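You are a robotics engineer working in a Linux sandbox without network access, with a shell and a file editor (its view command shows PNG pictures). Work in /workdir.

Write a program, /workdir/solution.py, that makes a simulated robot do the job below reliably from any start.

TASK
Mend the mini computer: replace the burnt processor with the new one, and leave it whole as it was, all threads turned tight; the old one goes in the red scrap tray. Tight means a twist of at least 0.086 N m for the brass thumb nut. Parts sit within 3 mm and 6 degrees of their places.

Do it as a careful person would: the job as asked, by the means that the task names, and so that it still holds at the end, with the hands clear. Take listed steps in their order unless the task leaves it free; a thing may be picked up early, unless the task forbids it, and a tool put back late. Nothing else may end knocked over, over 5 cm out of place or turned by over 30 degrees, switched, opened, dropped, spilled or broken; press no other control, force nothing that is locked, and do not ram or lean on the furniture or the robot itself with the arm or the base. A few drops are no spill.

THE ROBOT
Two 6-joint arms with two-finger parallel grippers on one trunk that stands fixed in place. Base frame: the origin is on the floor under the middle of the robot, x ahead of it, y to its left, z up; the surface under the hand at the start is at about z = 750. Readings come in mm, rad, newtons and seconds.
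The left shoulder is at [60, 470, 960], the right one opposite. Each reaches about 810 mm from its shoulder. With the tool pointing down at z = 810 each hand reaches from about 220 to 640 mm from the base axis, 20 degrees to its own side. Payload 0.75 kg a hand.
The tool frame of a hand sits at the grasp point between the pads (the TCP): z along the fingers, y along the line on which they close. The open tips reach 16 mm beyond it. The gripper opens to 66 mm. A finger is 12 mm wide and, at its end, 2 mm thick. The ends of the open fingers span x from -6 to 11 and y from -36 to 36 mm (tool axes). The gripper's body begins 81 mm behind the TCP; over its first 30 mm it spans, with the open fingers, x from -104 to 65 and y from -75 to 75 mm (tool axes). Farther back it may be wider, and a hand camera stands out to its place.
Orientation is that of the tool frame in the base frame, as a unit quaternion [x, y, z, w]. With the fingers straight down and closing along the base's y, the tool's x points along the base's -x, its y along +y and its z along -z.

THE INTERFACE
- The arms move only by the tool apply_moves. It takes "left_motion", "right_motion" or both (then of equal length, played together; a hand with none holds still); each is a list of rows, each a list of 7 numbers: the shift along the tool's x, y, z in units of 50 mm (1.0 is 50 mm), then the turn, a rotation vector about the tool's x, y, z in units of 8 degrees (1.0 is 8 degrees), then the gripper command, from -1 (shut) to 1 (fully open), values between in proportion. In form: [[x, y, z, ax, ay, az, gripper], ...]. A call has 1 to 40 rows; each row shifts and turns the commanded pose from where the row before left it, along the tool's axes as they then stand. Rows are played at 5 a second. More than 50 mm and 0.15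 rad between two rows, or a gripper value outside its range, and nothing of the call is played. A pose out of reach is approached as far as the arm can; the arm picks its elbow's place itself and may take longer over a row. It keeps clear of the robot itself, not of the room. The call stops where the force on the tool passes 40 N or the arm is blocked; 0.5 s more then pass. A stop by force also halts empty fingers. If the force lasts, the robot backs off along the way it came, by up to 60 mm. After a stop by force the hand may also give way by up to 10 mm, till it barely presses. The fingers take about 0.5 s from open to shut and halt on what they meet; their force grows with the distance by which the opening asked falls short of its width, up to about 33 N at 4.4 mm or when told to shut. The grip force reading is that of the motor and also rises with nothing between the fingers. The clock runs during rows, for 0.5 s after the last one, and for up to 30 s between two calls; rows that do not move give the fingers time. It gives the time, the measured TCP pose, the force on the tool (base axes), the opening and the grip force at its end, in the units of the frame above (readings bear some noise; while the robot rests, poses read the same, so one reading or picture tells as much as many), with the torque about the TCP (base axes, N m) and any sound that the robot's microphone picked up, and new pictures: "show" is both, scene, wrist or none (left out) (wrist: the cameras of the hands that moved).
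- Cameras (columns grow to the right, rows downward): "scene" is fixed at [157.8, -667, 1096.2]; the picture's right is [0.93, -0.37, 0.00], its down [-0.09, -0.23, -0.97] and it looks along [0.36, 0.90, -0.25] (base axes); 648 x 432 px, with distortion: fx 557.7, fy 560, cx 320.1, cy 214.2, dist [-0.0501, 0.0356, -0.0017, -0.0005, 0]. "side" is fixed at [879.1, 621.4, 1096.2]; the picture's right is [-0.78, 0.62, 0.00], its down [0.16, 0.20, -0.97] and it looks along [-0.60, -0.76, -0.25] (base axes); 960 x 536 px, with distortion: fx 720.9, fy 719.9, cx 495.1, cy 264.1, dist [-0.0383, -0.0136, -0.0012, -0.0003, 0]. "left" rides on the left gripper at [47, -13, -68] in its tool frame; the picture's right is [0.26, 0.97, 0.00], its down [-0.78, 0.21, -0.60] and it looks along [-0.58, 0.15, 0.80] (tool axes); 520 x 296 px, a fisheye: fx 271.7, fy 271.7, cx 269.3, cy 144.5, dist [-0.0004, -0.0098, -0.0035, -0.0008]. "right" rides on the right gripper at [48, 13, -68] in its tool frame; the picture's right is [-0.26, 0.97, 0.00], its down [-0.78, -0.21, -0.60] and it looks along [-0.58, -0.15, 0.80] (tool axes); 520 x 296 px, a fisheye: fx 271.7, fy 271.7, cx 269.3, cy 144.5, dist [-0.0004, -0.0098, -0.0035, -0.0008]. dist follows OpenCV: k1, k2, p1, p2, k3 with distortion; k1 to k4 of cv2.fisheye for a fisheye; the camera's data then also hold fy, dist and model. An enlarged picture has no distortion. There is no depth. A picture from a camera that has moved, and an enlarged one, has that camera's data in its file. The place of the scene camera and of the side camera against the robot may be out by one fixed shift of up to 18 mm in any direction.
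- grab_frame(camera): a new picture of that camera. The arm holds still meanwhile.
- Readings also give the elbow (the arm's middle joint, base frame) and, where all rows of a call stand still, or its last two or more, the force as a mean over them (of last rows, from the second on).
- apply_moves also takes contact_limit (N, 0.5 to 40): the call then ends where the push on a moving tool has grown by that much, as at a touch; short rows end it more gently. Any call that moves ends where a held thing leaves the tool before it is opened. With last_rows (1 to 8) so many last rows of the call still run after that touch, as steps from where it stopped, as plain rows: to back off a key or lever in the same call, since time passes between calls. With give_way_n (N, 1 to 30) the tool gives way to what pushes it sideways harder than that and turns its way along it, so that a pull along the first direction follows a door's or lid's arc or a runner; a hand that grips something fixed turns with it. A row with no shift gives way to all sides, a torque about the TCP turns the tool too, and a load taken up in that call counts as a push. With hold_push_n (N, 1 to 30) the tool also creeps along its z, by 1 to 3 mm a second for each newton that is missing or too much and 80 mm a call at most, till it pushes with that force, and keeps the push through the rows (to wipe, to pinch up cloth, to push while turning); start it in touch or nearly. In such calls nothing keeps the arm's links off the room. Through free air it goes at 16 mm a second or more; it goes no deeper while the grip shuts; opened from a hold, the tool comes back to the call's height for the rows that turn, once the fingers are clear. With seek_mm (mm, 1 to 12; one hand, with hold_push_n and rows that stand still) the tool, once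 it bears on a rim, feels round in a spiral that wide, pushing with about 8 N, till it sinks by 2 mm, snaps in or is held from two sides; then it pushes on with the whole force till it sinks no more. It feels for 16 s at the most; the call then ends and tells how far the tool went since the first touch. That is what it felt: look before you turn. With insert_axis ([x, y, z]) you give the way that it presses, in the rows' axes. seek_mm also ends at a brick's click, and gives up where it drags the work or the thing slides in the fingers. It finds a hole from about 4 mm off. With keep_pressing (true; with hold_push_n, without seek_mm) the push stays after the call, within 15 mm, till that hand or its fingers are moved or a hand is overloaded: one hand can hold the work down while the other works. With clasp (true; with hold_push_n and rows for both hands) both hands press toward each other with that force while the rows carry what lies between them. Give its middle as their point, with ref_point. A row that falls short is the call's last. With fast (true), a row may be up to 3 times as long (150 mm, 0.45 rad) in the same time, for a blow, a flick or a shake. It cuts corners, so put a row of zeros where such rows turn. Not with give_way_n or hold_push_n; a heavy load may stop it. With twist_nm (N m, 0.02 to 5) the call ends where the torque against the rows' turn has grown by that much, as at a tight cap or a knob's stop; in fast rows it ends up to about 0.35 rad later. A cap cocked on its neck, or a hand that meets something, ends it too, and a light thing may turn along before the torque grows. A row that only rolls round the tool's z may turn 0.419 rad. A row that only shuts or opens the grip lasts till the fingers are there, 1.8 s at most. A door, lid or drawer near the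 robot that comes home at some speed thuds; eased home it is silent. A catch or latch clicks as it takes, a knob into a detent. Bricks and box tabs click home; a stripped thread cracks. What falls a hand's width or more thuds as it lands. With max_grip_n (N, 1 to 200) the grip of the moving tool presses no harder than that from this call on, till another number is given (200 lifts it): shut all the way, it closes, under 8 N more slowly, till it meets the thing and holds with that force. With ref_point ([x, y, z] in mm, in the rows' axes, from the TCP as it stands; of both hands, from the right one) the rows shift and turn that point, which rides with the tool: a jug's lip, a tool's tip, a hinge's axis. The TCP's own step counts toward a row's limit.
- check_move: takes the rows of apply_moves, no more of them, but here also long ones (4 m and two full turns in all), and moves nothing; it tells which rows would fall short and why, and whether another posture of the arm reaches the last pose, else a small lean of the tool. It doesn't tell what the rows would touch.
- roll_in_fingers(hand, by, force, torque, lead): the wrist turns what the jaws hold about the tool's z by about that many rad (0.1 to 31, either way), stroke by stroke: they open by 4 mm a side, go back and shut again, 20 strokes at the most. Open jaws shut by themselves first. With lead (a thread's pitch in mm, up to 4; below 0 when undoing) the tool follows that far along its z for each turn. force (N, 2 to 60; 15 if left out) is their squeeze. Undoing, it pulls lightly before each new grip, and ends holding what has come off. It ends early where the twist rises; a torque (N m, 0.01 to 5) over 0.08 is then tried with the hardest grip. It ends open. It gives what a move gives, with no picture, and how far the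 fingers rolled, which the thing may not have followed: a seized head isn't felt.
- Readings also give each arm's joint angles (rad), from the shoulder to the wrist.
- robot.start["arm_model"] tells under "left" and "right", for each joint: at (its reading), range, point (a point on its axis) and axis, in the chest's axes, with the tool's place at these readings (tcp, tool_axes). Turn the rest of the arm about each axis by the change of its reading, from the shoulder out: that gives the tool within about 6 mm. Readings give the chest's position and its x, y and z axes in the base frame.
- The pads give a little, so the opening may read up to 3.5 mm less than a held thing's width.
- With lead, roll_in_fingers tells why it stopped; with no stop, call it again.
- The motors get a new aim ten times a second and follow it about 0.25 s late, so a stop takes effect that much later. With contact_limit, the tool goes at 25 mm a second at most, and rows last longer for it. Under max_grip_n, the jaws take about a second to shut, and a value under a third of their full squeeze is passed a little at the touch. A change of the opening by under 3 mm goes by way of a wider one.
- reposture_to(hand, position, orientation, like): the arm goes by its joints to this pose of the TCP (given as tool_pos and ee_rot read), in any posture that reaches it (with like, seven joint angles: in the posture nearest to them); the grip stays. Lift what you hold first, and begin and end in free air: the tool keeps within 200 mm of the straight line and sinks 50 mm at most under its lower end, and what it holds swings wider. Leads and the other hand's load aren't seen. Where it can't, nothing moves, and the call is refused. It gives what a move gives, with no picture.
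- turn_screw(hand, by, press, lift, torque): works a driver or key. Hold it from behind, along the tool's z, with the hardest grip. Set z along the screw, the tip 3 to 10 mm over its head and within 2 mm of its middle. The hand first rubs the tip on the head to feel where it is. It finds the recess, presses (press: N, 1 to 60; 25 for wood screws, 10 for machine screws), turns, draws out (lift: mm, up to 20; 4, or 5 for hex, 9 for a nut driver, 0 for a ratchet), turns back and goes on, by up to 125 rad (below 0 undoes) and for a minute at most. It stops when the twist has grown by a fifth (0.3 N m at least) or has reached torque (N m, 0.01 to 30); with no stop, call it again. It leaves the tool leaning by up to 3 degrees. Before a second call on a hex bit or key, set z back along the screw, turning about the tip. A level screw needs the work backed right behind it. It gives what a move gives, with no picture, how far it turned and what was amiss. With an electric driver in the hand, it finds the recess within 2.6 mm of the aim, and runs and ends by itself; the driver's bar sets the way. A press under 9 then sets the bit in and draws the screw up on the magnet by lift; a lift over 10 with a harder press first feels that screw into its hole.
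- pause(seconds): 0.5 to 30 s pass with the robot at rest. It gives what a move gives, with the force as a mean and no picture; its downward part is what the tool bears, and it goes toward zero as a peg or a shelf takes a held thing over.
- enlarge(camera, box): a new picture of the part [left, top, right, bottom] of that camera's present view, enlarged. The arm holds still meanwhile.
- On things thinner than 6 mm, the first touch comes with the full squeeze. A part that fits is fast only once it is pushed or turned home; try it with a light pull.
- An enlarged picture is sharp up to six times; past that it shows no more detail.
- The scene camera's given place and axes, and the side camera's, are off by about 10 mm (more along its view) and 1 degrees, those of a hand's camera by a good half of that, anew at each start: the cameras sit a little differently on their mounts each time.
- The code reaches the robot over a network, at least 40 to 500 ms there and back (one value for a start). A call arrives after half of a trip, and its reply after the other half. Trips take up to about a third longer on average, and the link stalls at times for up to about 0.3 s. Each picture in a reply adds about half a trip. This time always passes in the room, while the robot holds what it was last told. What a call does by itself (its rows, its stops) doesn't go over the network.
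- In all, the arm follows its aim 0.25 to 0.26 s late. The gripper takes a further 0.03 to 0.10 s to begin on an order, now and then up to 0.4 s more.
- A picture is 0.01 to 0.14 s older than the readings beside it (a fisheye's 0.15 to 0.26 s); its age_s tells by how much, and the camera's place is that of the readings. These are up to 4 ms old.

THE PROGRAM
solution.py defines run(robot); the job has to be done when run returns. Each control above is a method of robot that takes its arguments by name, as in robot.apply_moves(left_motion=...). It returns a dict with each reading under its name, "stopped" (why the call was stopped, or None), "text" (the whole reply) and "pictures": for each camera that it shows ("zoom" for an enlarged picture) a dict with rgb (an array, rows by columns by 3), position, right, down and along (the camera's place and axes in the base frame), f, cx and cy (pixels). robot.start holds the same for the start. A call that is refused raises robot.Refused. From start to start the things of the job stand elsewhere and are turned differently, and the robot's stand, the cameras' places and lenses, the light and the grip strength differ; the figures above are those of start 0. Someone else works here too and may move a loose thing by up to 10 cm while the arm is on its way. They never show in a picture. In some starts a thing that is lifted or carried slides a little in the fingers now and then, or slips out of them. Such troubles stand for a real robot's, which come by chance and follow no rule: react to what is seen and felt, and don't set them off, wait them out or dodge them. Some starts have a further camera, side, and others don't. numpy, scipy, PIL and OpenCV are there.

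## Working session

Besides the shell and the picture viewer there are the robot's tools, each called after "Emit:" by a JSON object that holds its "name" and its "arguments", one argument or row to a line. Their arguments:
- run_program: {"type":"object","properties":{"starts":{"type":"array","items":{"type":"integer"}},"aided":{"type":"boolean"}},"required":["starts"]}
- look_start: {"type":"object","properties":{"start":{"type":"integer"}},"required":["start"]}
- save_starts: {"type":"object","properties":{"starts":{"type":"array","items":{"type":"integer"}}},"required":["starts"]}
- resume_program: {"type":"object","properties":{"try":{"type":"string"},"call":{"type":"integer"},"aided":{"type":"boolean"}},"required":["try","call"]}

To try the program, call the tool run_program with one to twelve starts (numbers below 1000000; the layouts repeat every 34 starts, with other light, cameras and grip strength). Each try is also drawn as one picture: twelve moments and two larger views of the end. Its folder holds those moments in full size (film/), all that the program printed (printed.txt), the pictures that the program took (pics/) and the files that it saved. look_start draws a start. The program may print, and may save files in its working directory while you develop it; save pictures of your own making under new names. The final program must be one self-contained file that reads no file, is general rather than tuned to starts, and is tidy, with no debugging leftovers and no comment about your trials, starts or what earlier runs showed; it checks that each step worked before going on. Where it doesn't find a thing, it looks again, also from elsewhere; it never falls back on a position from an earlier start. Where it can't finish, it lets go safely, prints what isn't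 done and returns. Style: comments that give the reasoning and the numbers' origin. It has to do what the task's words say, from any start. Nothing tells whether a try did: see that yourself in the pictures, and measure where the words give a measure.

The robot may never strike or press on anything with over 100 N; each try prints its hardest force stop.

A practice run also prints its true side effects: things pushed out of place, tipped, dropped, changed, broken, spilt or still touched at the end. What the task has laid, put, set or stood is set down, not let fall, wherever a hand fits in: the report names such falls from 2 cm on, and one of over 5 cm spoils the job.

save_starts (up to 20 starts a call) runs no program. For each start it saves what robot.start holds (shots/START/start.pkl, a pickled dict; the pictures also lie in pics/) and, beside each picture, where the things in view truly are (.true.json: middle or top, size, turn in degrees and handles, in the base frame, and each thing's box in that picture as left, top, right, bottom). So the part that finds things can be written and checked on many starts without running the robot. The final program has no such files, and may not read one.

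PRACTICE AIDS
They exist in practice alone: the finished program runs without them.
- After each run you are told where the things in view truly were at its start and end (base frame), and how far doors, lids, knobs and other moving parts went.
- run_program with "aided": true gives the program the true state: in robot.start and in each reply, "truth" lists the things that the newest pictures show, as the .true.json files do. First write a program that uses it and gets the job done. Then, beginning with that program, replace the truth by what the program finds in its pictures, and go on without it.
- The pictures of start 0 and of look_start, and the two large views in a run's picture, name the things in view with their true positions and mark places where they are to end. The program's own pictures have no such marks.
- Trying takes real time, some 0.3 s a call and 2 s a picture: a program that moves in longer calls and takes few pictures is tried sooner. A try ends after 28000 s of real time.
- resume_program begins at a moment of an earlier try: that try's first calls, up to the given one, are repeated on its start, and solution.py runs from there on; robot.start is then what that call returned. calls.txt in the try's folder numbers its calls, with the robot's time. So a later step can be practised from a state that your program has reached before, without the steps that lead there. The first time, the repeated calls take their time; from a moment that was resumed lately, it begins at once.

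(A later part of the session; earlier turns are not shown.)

```bash
cd /workdir; ls; wc -l src/*.py dev/*.py
```

```text
dev
pics
runs
shots
solution.py
src
start0
   336 src/a_geometry.py
   205 src/b_fit.py
   175 src/c_models.py
   266 src/d_arm.py
   217 src/e_things.py
   215 src/f_looking.py
   158 src/g_planning.py
   270 src/h_handling.py
   259 src/i_job.py
     3 dev/build.py
    21 dev/dl.py
    79 dev/drops.py
    69 dev/dry.py
     6 dev/ed.py
    43 dev/geomfit.py
    78 dev/lib.py
    20 dev/m0.py
    14 dev/mont.py
    18 dev/plot.py
    15 dev/reach.py
    29 dev/top.py
    29 dev/v.py
   164 dev/x.py
  2689 total
```

```bash
cd /workdir; cat src/a_geometry.py src/b_fit.py
```

```text
import contextlib
import copy
import itertools

import cv2
import numpy as np
from scipy import ndimage
from scipy.optimize import least_squares
from scipy.spatial import ConvexHull
from scipy.spatial.transform import Rotation


# ----------------------------------------------------------------------------
# Poses: 4 x 4 matrices, millimetres
# ----------------------------------------------------------------------------

def pose(position=(0, 0, 0), rotation=None):
    T = np.eye(4)
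    T[:3, 3] = position
    if rotation is not None:
        T[:3, :3] = rotation
    return T


def turn(rotvec):
    return Rotation.from_rotvec(rotvec).as_matrix()


def turn_of(R):
    return Rotation.from_matrix(R[:3, :3]).as_rotvec()


def flat(x, y, z, yaw=0.0):
    """The pose of a thing that lies level."""
    return pose((x, y, z), turn((0, 0, yaw)))


def inv(T):
    return pose(-T[:3, :3].T @ T[:3, 3], T[:3, :3].T)


def apply(T, points):
    return np.asarray(points, float) @ T[:3, :3].T + T[:3, 3]


def nudge(T, step):
    """T shifted by step[:3] and turned by step[3:], both in its own axes."""
    return T @ pose(step[:3], turn(step[3:]))


def gap_between(A, B):
    """The step with which nudge() takes A to B."""
    D = inv(A) @ B
    return np.r_[D[:3, 3], turn_of(D)]


def yaw_of(T):
    return float(np.arctan2(T[1, 0] - T[0, 1], T[0, 0] + T[1, 1]))


def place_of(T):
    return (*T[:2, 3], yaw_of(T))


def level(T):
    return flat(*T[:3, 3], yaw_of(T))


def tilt_of(T):
    return float(np.arccos(np.clip(T[2, 2], -1, 1)))


def wrap(angle, period=2 * np.pi):
    return (angle + period / 2) % period - period / 2


def unit(v):
    return v / np.maximum(np.linalg.norm(v, axis=-1, keepdims=True), 1e-9)


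DEG = np.pi / 180


# ----------------------------------------------------------------------------
# Pictures
# ----------------------------------------------------------------------------

FAINT_EDGE = 3.0        # slope of tone per pixel; the cameras' grain alone gives about 1

# Ranges of log(red / green), log(blue / green) and log(green / its median), read off the things' pictures.
ANY = (-9, 9)
TINTS = {"wood": ((-0.03, 0.48), (-0.62, -0.13), ANY),
         "green": ((-9, -0.12), (-9, 0.0), ANY),
         "blue": ((-9, -0.12), (0.2, 9), ANY),
         "red": ((0.6, 9), (-0.35, 0.35), ANY),
         "yellow": ((-0.15, 0.5), (-9, -0.5), ANY),
         "grey": ((-0.1, 0.1), (-0.14, 0.17), ANY),
         "pale": ((-0.1, 0.1), (-0.16, 0.12), (0.25, 9)),
         "dark": ((-0.2, 0.16), (-0.17, 0.3), (-9, -0.2))}


class Picture:
    """A picture with its lens. All points are given in the camera's own axes."""

    def __init__(self, data, cast=np.zeros(2)):
        self.rgb, self.cast = np.ascontiguousarray(data["rgb"]), cast
        self.height, self.width = self.rgb.shape[:2]
        self.f = np.array([data["f"], data.get("fy", data["f"])], float)
        self.centre = np.array([data["cx"], data["cy"]], float)
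        self.model, self.dist = data.get("model"), data.get("dist")
        axes = np.array([data["right"], data["down"], data["along"]], float).T
        self.told_pose = pose(data["position"], Rotation.from_matrix(axes).as_matrix())
        self.tone = cv2.GaussianBlur(self.rgb.astype(np.float32), (0, 0), 0.7)
        self.maps = {}

    def project(self, v):
        r, z = np.hypot(v[..., 0], v[..., 1]), v[..., 2]
        k = self.dist
        if self.model == "fisheye":
            angle = np.arctan2(r, z)
            a2 = angle ** 2
            radius = angle * (1 + a2 * (k[0] + a2 * (k[1] + a2 * (k[2] + a2 * k[3]))))
            xy, seen = v[..., :2] * (radius / np.maximum(r, 1e-9))[..., None], angle < 1.05
        else:
            xy, seen = v[..., :2] / np.maximum(z, 1e-3)[..., None], z > 1
            if k is not None:
                x, y = xy[..., 0], xy[..., 1]
                r2 = x * x + y * y
                s = 1 + r2 * (k[0] + r2 * (k[1] + r2 * k[4]))
                xy = np.stack([x * s + 2 * k[2] * x * y + k[3] * (r2 + 2 * x * x),
                               y * s + 2 * k[3] * x * y + k[2] * (r2 + 2 * y * y)], -1)
                seen &= r2 < 1
        return np.where(seen[..., None], xy * self.f + self.centre, -1e4)

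    def rays(self, pixels):
        """Unit rays through pixels: project() undone by iteration."""
        want = (np.asarray(pixels, float) - self.centre) / self.f
        xy = want.copy()
        for _ in range(8):
            if self.model == "fisheye":
                angle = np.linalg.norm(xy, axis=-1, keepdims=True)
                v = np.concatenate([xy * np.sinc(angle / np.pi), np.cos(angle)], -1)
            else:
                v = np.concatenate([xy, np.ones_like(xy[..., :1])], -1)
            got = self.project(v * 100)
            xy += np.where(got > -1e4, want - (got - self.centre) / self.f, 0)
        return unit(v)

    def holds(self, pixels, margin=2):
        return np.all((pixels >= margin) & (pixels <= np.array([self.width, self.height]) - 1 - margin), -1)

    def cells(self, points):
        """The rows and columns that points fall on, and which of them are in the picture."""
        pixels = self.project(points.astype(np.float32))
        seen = self.holds(pixels, 0)
        columns, rows = np.moveaxis(np.where(seen[..., None], pixels + 0.5, 0).astype(int), -1, 0)
        return rows, columns, seen

    def sample(self, pixels, image=None):
        """Values at a two-dimensional array of pixel places."""
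        pixels = pixels.astype(np.float32)
        return cv2.remap(self.tone if image is None else image, pixels[..., 0], pixels[..., 1],
                         cv2.INTER_LINEAR, borderMode=cv2.BORDER_REPLICATE)

    def shades(self):
        """The three logarithms that TINTS speaks of, without the camera's colour cast."""
        red, green, blue = np.moveaxis(np.log(self.tone + 6), -1, 0)
        return red - green - self.cast[0], blue - green - self.cast[1], green - np.median(green)

    def tint(self, name):
        """How well each pixel has that colour, from 0 to 1."""
        inside = [np.minimum(shade - low, high - shade) for shade, (low, high) in zip(self.shades(), TINTS[name])]
        return np.clip(0.5 + np.min(inside, 0) / 0.08, 0, 1).astype(np.float32)

    def edge_maps(self, blur):
        """For eight directions of the normal: how much each pixel stands out as being near such an edge."""
        blur = round(blur * 2) / 2
        if blur not in self.maps:
            self.maps = dict(list(self.maps.items())[-2:])      # they are large, so only the last few are kept
            tone = cv2.GaussianBlur(16 * np.sqrt(self.tone + 4), (0, 0), max(0.5, blur / 5))
            gx, gy = (cv2.Sobel(tone, cv2.CV_32F, *d, scale=1 / 8) for d in ((1, 0), (0, 1)))
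            xx, xy, yy = (cv2.GaussianBlur((a * b).sum(-1), (0, 0), 1.5) for a, b in ((gx, gx), (gx, gy), (gy, gy)))
            maps = []
            for a in np.arange(8) * np.pi / 4:
                energy = np.maximum((xx - yy) * np.cos(a) + 2 * xy * np.sin(a) - 0.6 * (xx + yy), 0).astype(np.float32)
                strong = cv2.GaussianBlur(energy / (energy + 1.6 * FAINT_EDGE ** 2), (0, 0), blur)
                maps.append(strong - cv2.GaussianBlur(strong, (0, 0), 3 * blur + 3))
            self.maps[blur] = np.array(maps)
        return self.maps[blur]


# ----------------------------------------------------------------------------
# Shapes: convex solids that hide things, and edges to look for
# ----------------------------------------------------------------------------

class Shape:
    """Edges come in strokes. A stroke has a tag, and a sense: 1 if it is lighter on its left (the inside of an
    outline, seen from above), -1 if darker, 0 if that depends on the light. Spots are points of known colour."""

    def __init__(self, spacing=1.5):
        self.spacing = spacing
        self.solids, self.rods, self.spots = [], [], []
        self.points, self.tangents, self.strokes = np.zeros((0, 3)), np.zeros((0, 3)), np.zeros(0, int)
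        self.tags, self.senses = [], []

    def _stroke(self, points, tangents, tag, sense):
        self.points = np.vstack([self.points, points])
        self.tangents = np.vstack([self.tangents, unit(tangents)])
        self.strokes = np.r_[self.strokes, np.full(len(points), len(self.tags))]
        self.tags.append(tag)
        self.senses.append(sense)

    def line(self, a, b, tag, sense=0):
        a, b = np.array(a, float), np.array(b, float)
        n = max(1, round(np.linalg.norm(b - a) / self.spacing))
        self._stroke(a + np.outer((np.arange(n) + 0.5) / n, b - a), np.tile(b - a, (n, 1)), tag, sense)

    def outline(self, corners, z, tag, sense=0):
        for a, b in zip(corners, np.roll(corners, -1, 0)):
            self.line((*a, z), (*b, z), tag, sense)

    def circle(self, x, y, z, radius, tag, sense=0):
        a = np.linspace(0, 2 * np.pi, max(12, round(2 * np.pi * radius / self.spacing)), endpoint=False)
        c, s = np.cos(a), np.sin(a)
        self._stroke(np.c_[x + radius * c, y + radius * s, z + 0 * a], np.c_[-s, c, 0 * a], tag, sense)

    def paint(self, places, z, tint):
        self.spots.append((tint, np.c_[np.reshape(places, (-1, 2)), np.full(np.size(places) // 2, z)]))

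    def solid(self, vertices):
        vertices = np.asarray(vertices, float)
        planes = np.unique(ConvexHull(vertices).equations.round(4), axis=0)
        middle = vertices.mean(0)
        self.solids.append((planes, middle, np.linalg.norm(vertices - middle, axis=1).max()))

    def prism(self, corners, z0, z1, top=None, foot=None, sense=0):
        """An upright prism; top and foot are the tags of those of its edges that are looked for."""
        self.solid([(*c, z) for c in corners for z in (z0, z1)])
        if top:
            self.outline(corners, z1, top, sense)
        if foot:
            self.outline(corners, z0, foot)

    def rod(self, x, y, radius, z0, z1, top=None, foot=None, sides=None, sense=0):
        """An upright cylinder. Where its sides' outline lies depends on the view."""
        self.prism(polygon(x, y, radius, 12), z0, z1)
        if top:
            self.circle(x, y, z1, radius, top, sense)
        if foot:
            self.circle(x, y, z0, radius, foot)
        if sides:
            self.rods.append((x, y, radius, z0, z1, len(self.tags)))
            self.tags += [sides, sides]
            self.senses += [0, 0]

    def add(self, other, T, tags):
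        """Takes in another shape that stands at T, with those of its edges that bear one of the tags."""
        for planes, middle, radius in other.solids:
            normals = planes[:, :3] @ T[:3, :3].T
            self.solids.append((np.c_[normals, planes[:, 3] - normals @ T[:3, 3]], apply(T, middle), radius))
        for stroke, (tag, sense) in enumerate(zip(other.tags, other.senses)):
            mine = other.strokes == stroke
            if tag in tags and mine.any():
                self._stroke(apply(T, other.points[mine]), other.tangents[mine] @ T[:3, :3].T, tag, sense)
        self.spots += [(tint, apply(T, points)) for tint, points in other.spots]

    def top_spots(self):
        """The spots that show from above."""
        shown = [(tint, points[~self.hides(np.array([0, 0, 2000.0]), points)]) for tint, points in self.spots]
        return [(tint, points) for tint, points in shown if len(points)]

    def edges(self, eye):
        """Points, tangents and stroke numbers of all edges, seen from the point eye."""
        points, tangents, strokes = [self.points], [self.tangents], [self.strokes]
        for x, y, radius, z0, z1, stroke in self.rods:
            n = max(1, round((z1 - z0) / self.spacing))
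            dx, dy = eye[0] - x, eye[1] - y
            if np.hypot(dx, dy) < 1.5 * radius:
                continue
            for k, side in enumerate((-1, 1)):
                a = np.arctan2(dy, dx) + side * np.arccos(radius / np.hypot(dx, dy))
                points.append(np.c_[np.full(n, x + radius * np.cos(a)), np.full(n, y + radius * np.sin(a)),
                                    z0 + (z1 - z0) * (np.arange(n) + 0.5) / n])
                tangents.append(np.tile([0.0, 0, 1], (n, 1)))
                strokes.append(np.full(n, stroke + k))
        return np.vstack(points), np.vstack(tangents), np.concatenate(strokes)

    def distance(self, points, most=6.0):
        """About how far each point is outside the solids (below 0: inside), up to most."""
        distance = np.full(points.shape[:-1], most)
        for planes, middle, radius in self.solids:
            near = np.linalg.norm(points - middle, axis=-1) < radius + most
            distance[near] = np.minimum(distance[near], (points[near] @ planes[:, :3].T + planes[:, 3]).max(-1))
        return distance

    def hides(self, eye, points, swell=-0.05):
        """Which points lie behind one of the solids, each made larger by swell."""
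        hidden = np.zeros(len(points), bool)
        way = points - eye
        length = np.linalg.norm(way, axis=1)
        for planes, middle, radius in self.solids:
            along = way @ (middle - eye) / length
            near = ~hidden & (np.sum((middle - eye) ** 2) - along ** 2 < (radius + abs(swell)) ** 2)
            if not near.any():
                continue
            rate = way[near] @ planes[:, :3].T
            room = swell - planes[:, 3] - planes[:, :3] @ eye
            rate[np.abs(rate) < 1e-9] = 1e-9
            t = room / rate
            enter = np.where(rate < 0, t, 0).max(1)
            hidden[near] = enter < np.where(rate >= 0, t, 1).min(1).clip(max=1)
        return hidden


def rectangle(x, y, length, width):
    return np.array([(x + a * length / 2, y + b * width / 2) for a, b in CORNERS])


def patch(x, y, length, width, pitch):
    """Points spread over a rectangle, its edges included."""
    xs, ys = (np.linspace(c - size / 2, c + size / 2, 1 + int(np.ceil(size / pitch))) for c, size in ((x, length), (y, width)))
    return np.array([(a, b) for a in xs for b in ys])


def border(length, width, pitch):
    """Points along the edge of a rectangle round the origin."""
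    points = patch(0, 0, length, width, pitch)
    return points[np.any(np.abs(points) > np.array([length, width]) / 2 - 1e-6, 1)]


def polygon(x, y, radius, n, start=0.0):
    a = start + np.arange(n) * 2 * np.pi / n
    return np.c_[x + radius * np.cos(a), y + radius * np.sin(a)]


CORNERS = ((-1, -1), (1, -1), (1, 1), (-1, 1))


# ----------------------------------------------------------------------------
# Fitting a shape's edges to pictures
# ----------------------------------------------------------------------------

def twist_matrix(T):
    """Takes a small step in the axes of T to the same step in the axes that T is given in."""
    R, p = T[:3, :3], T[:3, 3]
    return np.block([[R, np.cross(p, R.T).T], [np.zeros((3, 3)), R]])


def spread(shift, angle, frame=None):
    """The covariance of a step from its standard deviations (mm, degrees) in the axes of frame."""
    C = np.diag(np.r_[np.broadcast_to(shift, 3), np.broadcast_to(angle, 3) * DEG] ** 2)
    if frame is not None:
        C = twist_matrix(frame) @ C @ twist_matrix(frame).T
    return C


class View:
    """A picture, the camera's pose in some frame, and what may hide edges: (shape, pose, swell) in that frame."""

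    def __init__(self, picture, camera, hiders=()):
        self.picture, self.camera, self.hiders = picture, camera, list(hiders)

    def edges(self, shape, T, tags=None):
        """The edge points in sight: strokes, points, pixels, normals and the pixels' rates with a step of T."""
        picture, eye = self.picture, self.camera[:3, 3]
        to_camera = inv(self.camera) @ T
        points, tangents, strokes = shape.edges(apply(inv(T), eye))
        pixels = picture.project(apply(to_camera, points))
        keep = picture.holds(pixels, 4)
        if tags is not None:
            keep &= np.array([tag in tags for tag in shape.tags])[strokes]
        for other, where, swell in [(shape, T, -0.05)] + self.hiders:
            keep[keep] = ~other.hides(apply(inv(where), eye), apply(inv(where) @ T, points[keep]), swell)
        points, tangents, strokes, pixels = points[keep], tangents[keep], strokes[keep], pixels[keep]
        rate = np.stack([picture.project(apply(to_camera, points + 0.01 * axis)) - pixels
                         for axis in np.eye(3)], -1) * 100
        along = np.einsum("nij,nj->ni", rate, tangents)
        scale = np.linalg.norm(rate, axis=(1, 2)) / np.sqrt(2)
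        rate = np.concatenate([rate, np.cross(points[:, None], rate)], -1)
        normals = unit(along)[:, ::-1] * (-1, 1)
        keep = np.linalg.norm(along, axis=1) > 0.2 * scale     # an edge seen end on shows no line
        return strokes[keep], points[keep], pixels[keep], normals[keep], rate[keep], scale[keep]

    def plan(self, image, x, y, z):
        """The image as it falls on a level grid of points; NaN where these are out of sight."""
        points = np.stack([x, y, np.full_like(x, z)], -1)
        pixels = self.picture.project(apply(inv(self.camera), points))
        seen = self.picture.holds(pixels)
        for other, where, swell in self.hiders:
            seen[seen] = ~other.hides(apply(inv(where), self.camera[:3, 3]), apply(inv(where), points[seen]), swell + 1.5)
        return np.where(seen, self.picture.sample(pixels, image), np.nan).astype(np.float32)

    def peaks(self, pixels, normals, senses, reach):
        """Across each edge point: the offsets (px) of the steps in tone, and how sure each is (0 to 1)."""
        across = np.arange(-reach - 2, reach + 3, dtype=float)
        line = pixels[:, None] + across[:, None] * normals[:, None]
        along = (normals[:, ::-1] * (1, -1))[:, None]
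        tone = sum(self.picture.sample(line + k * along) for k in (-3, -1.5, 0, 1.5, 3)) / 5
        change = (tone[:, 2:] - tone[:, :-2]) / 2
        slope = np.linalg.norm(change, axis=-1) * (change.sum(-1) * senses[:, None] <= 0)
        before, here, after = slope[:, :-2], slope[:, 1:-1], slope[:, 2:]
        peak = (here > before) & (here >= after) & self.picture.holds(line[:, 2:-2])
        offsets = across[2:-2] + np.where(peak, (after - before) / np.maximum(4 * here - 2 * before - 2 * after, 1e-6), 0)
        # Between dark faces a smaller step counts: it is weighed as a step in the tone's square root.
        strength = here ** 2 * 64 / (tone[:, 2:-2].mean(-1) + 4)
        return offsets, peak * strength / (strength + FAINT_EDGE ** 2)


class Fit:
    """A fitted pose, its covariance (a step in its own axes), and the share of its edges that were found."""

    def __init__(self, T, covariance, found, tags):
        self.T, self.covariance, self.found, self.tags = T, covariance, found, tags
        self.count = len(found)
        self.score = float(found.mean()) if len(found) else 0.0

    def share(self, *tags):
        mine = np.isin(self.tags, tags)
        return float(self.found[mine].mean()) if mine.sum() >= 4 else 0.0


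def refine(views, shape, T, prior, covariance, slack, tags=None):
    """Pulls the shape's edges onto the nearest edges in the views, from slack (mm) off at the most.

    Each point is drawn to a weighted mean of the steps in tone across it. The window narrows from
    round to round, so that single strong edges nearby don't catch the fit early.
    """
    information = np.linalg.inv(covariance)
    windows = np.geomspace(max(slack, 0.3) / 1.5, 0.08, 4 + int(2 * np.log2(max(slack, 0.3) / 0.3)))
    for group in np.array_split(windows, max(2, len(windows) // 3)):
        parts = []
        for k, view in enumerate(views):
            strokes, _, pixels, normals, rate, scale = view.edges(shape, T, tags)
            if len(strokes):
                parts.append((strokes, np.einsum("ni,nij->nj", normals, rate), scale, pixels, normals, view))
        if not parts:
            return Fit(T, covariance, np.zeros(0), np.zeros(0, str))
        strokes, J, scale = (np.concatenate([part[i] for part in parts]) for i in range(3))
        reach = int(min(60, 3 + 2.5 * group[0] * np.median(scale)))
        steps = [view.peaks(pixels, normals, np.array(shape.senses)[own], reach) for own, _, _, pixels, normals, view in parts]
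        offsets, sure = (np.concatenate(x) for x in zip(*steps))
        # The points of one edge share its errors of about 0.07 mm, so a long edge doesn't count without end.
        variance = 0.4 ** 2 + np.bincount(strokes)[strokes] * (0.07 * scale) ** 2
        drift, step = gap_between(prior, T), np.zeros(6)
        for window in np.repeat(group, 3):
            width = np.maximum(window * scale, 0.8)[:, None]
            weight = sure * np.exp(-0.5 * ((offsets - (J @ step)[:, None]) / width) ** 2)
            total = weight.sum(1)
            aim = (weight * offsets).sum(1) / np.maximum(total, 1e-9)
            scatter = (weight * (offsets - aim[:, None]) ** 2).sum(1) / np.maximum(total, 1e-9)
            trust = total / (total + 0.3) / (variance + scatter)
            H = J.T @ (J * trust[:, None]) + information
            step = np.linalg.solve(H, J.T @ (trust * aim) - information @ drift)
        T = nudge(T, step)
    width = np.maximum(0.15 * scale, 0.9)[:, None]
    found = (sure * np.exp(-0.5 * ((offsets - (J @ step)[:, None]) / width) ** 2)).max(1)
    return Fit(T, np.linalg.inv(H), found, np.array(shape.tags)[strokes])


def screw(steps):
    """The poses that a constant screw motion by each step leads to: turns about far axes stay exact."""
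    v, w = steps[:, :3], steps[:, 3:]
    angle = np.maximum(np.linalg.norm(w, axis=1, keepdims=True), 1e-4)
    wv = np.cross(w, v)
    return turn(w), v + (1 - np.cos(angle)) / angle ** 2 * wv + (angle - np.sin(angle)) / angle ** 3 * np.cross(w, wv)


def scan(view, shape, T, covariance, tags, budget, keep):
    """The likeliest poses within 3 standard deviations of T, the grid's pitch (mm) and the uncertainty it leaves.

    The poses tried form a grid along those directions of the uncertainty that move the edges most.
    """
    _, points, pixels, normals, rate, scale = view.edges(shape, T, tags)
    if len(points) < 10:
        return [], 0.0, covariance
    few = slice(None, None, 1 + len(points) // 160)
    points, normals, rate, scale = points[few], normals[few], rate[few], np.median(scale)
    root = np.linalg.cholesky(covariance)
    _, effect, axes = np.linalg.svd(rate.reshape(-1, 6) @ root / np.sqrt(len(points)), full_matrices=False)
    axes = axes @ root.T
    pitch = 3.0
    while np.prod(2 * np.round(3 * effect / pitch) + 1) > budget:
        pitch *= 1.1
    counts = np.round(3 * effect / pitch).astype(int)
    grid = np.stack(np.meshgrid(*[np.arange(-n, n + 1) * pitch / e for n, e in zip(counts, effect)], indexing="ij"), -1)
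    inside = np.linalg.norm(grid, axis=-1) < 3.7
    R, p = screw(grid[inside] @ axes)
    sectors = np.round(np.arctan2(normals[:, 1], normals[:, 0]) / (np.pi / 8)).astype(int) % 8
    means = []
    for some in np.array_split(np.arange(len(p)), 1 + len(p) // 1000):
        moved = apply(inv(view.camera) @ T, points @ R[some].transpose(0, 2, 1) + p[some, None])
        v, u, seen = view.picture.cells(moved)
        means.append((view.picture.edge_maps(0.5 * pitch)[sectors, v, u] * seen).mean(1))
    scores, index = np.zeros(inside.shape), np.zeros(inside.shape, int)
    scores[inside] = np.concatenate(means)
    index[inside] = np.arange(len(p))
    tops = np.argwhere((scores == ndimage.maximum_filter(scores, 3)) & (scores > 0))
    tops = sorted(map(tuple, tops), key=lambda top: -scores[top])[:keep]
    left = axes.T @ np.diag(np.minimum(1, 0.6 * pitch / effect) ** 2) @ axes
    return [T @ pose(p[index[top]], R[index[top]]) for top in tops], pitch / scale, left


def locate(views, shape, T, covariance, tags=None, budget=20000):
    """The best fit of the shape near T, however many edges of other things lie between."""
    view = views[0]
    starts, pitch, left = scan(view, shape, T, covariance, tags, budget, 5)
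    fits = [refine(views, shape, start, T, covariance, max(0.6, 1.2 * pitch), tags) for start in [T] + starts]
    if pitch > 1.5:
        # A coarse grid tells roughly where to look: a finer one goes round each of its best places.
        for start in starts:
            nearer, fine, _ = scan(view, shape, start, left, tags, budget // 3, 2)
            fits += [refine(views, shape, near, T, covariance, max(0.6, 1.2 * fine), tags) for near in nearer]
    most = max(1, np.median([fit.count for fit in fits]))
    best = max(fits, key=lambda fit: fit.score * min(1, fit.count / most))
    return refine(views, shape, best.T, T, covariance, 0.6, tags)


def search(view, spots, base, centre, reach, size, period, least, keep=3):
    """The level poses at the height base, within reach of centre, at which the spots best meet their colours.

    The score is the geometric mean over the colours, so that each of them has to be there.
    """
    pitch = float(np.clip(size / 25, 2, 5))
    steps = np.arange(-reach, reach + pitch, pitch)
    x, y = np.meshgrid(centre[0] + steps, centre[1] + steps, indexing="ij")
    yaws = np.arange(0, period or 1e-9, 10 * DEG)
    scores = np.ones((len(yaws), *x.shape), np.float32)
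    for tint, points in spots:
        layer = np.nan_to_num(view.plan(view.picture.tint(tint), x, y, base + points[0, 2]), nan=0.15)
        for k, yaw in enumerate(yaws):
            cells = np.round((points @ turn((0, 0, -yaw)))[:, :2] / pitch).astype(int)
            middle = np.abs(cells).max()
            kernel = np.zeros((2 * middle + 1,) * 2, np.float32)
            np.add.at(kernel, tuple((cells + middle).T), 1 / len(cells))
            scores[k] *= cv2.filter2D(layer, -1, kernel, borderType=cv2.BORDER_CONSTANT) + 0.01
    best, turned, found = scores.max(0) ** (1 / len(spots)), scores.argmax(0), []
    while len(found) < keep and best.max() > least:
        cell = np.unravel_index(best.argmax(), best.shape)
        found.append((flat(x[cell], y[cell], base, yaws[turned[cell]]), float(best[cell])))
        best[np.hypot(x - x[cell], y - y[cell]) < size / 2] = 0
    return found
```

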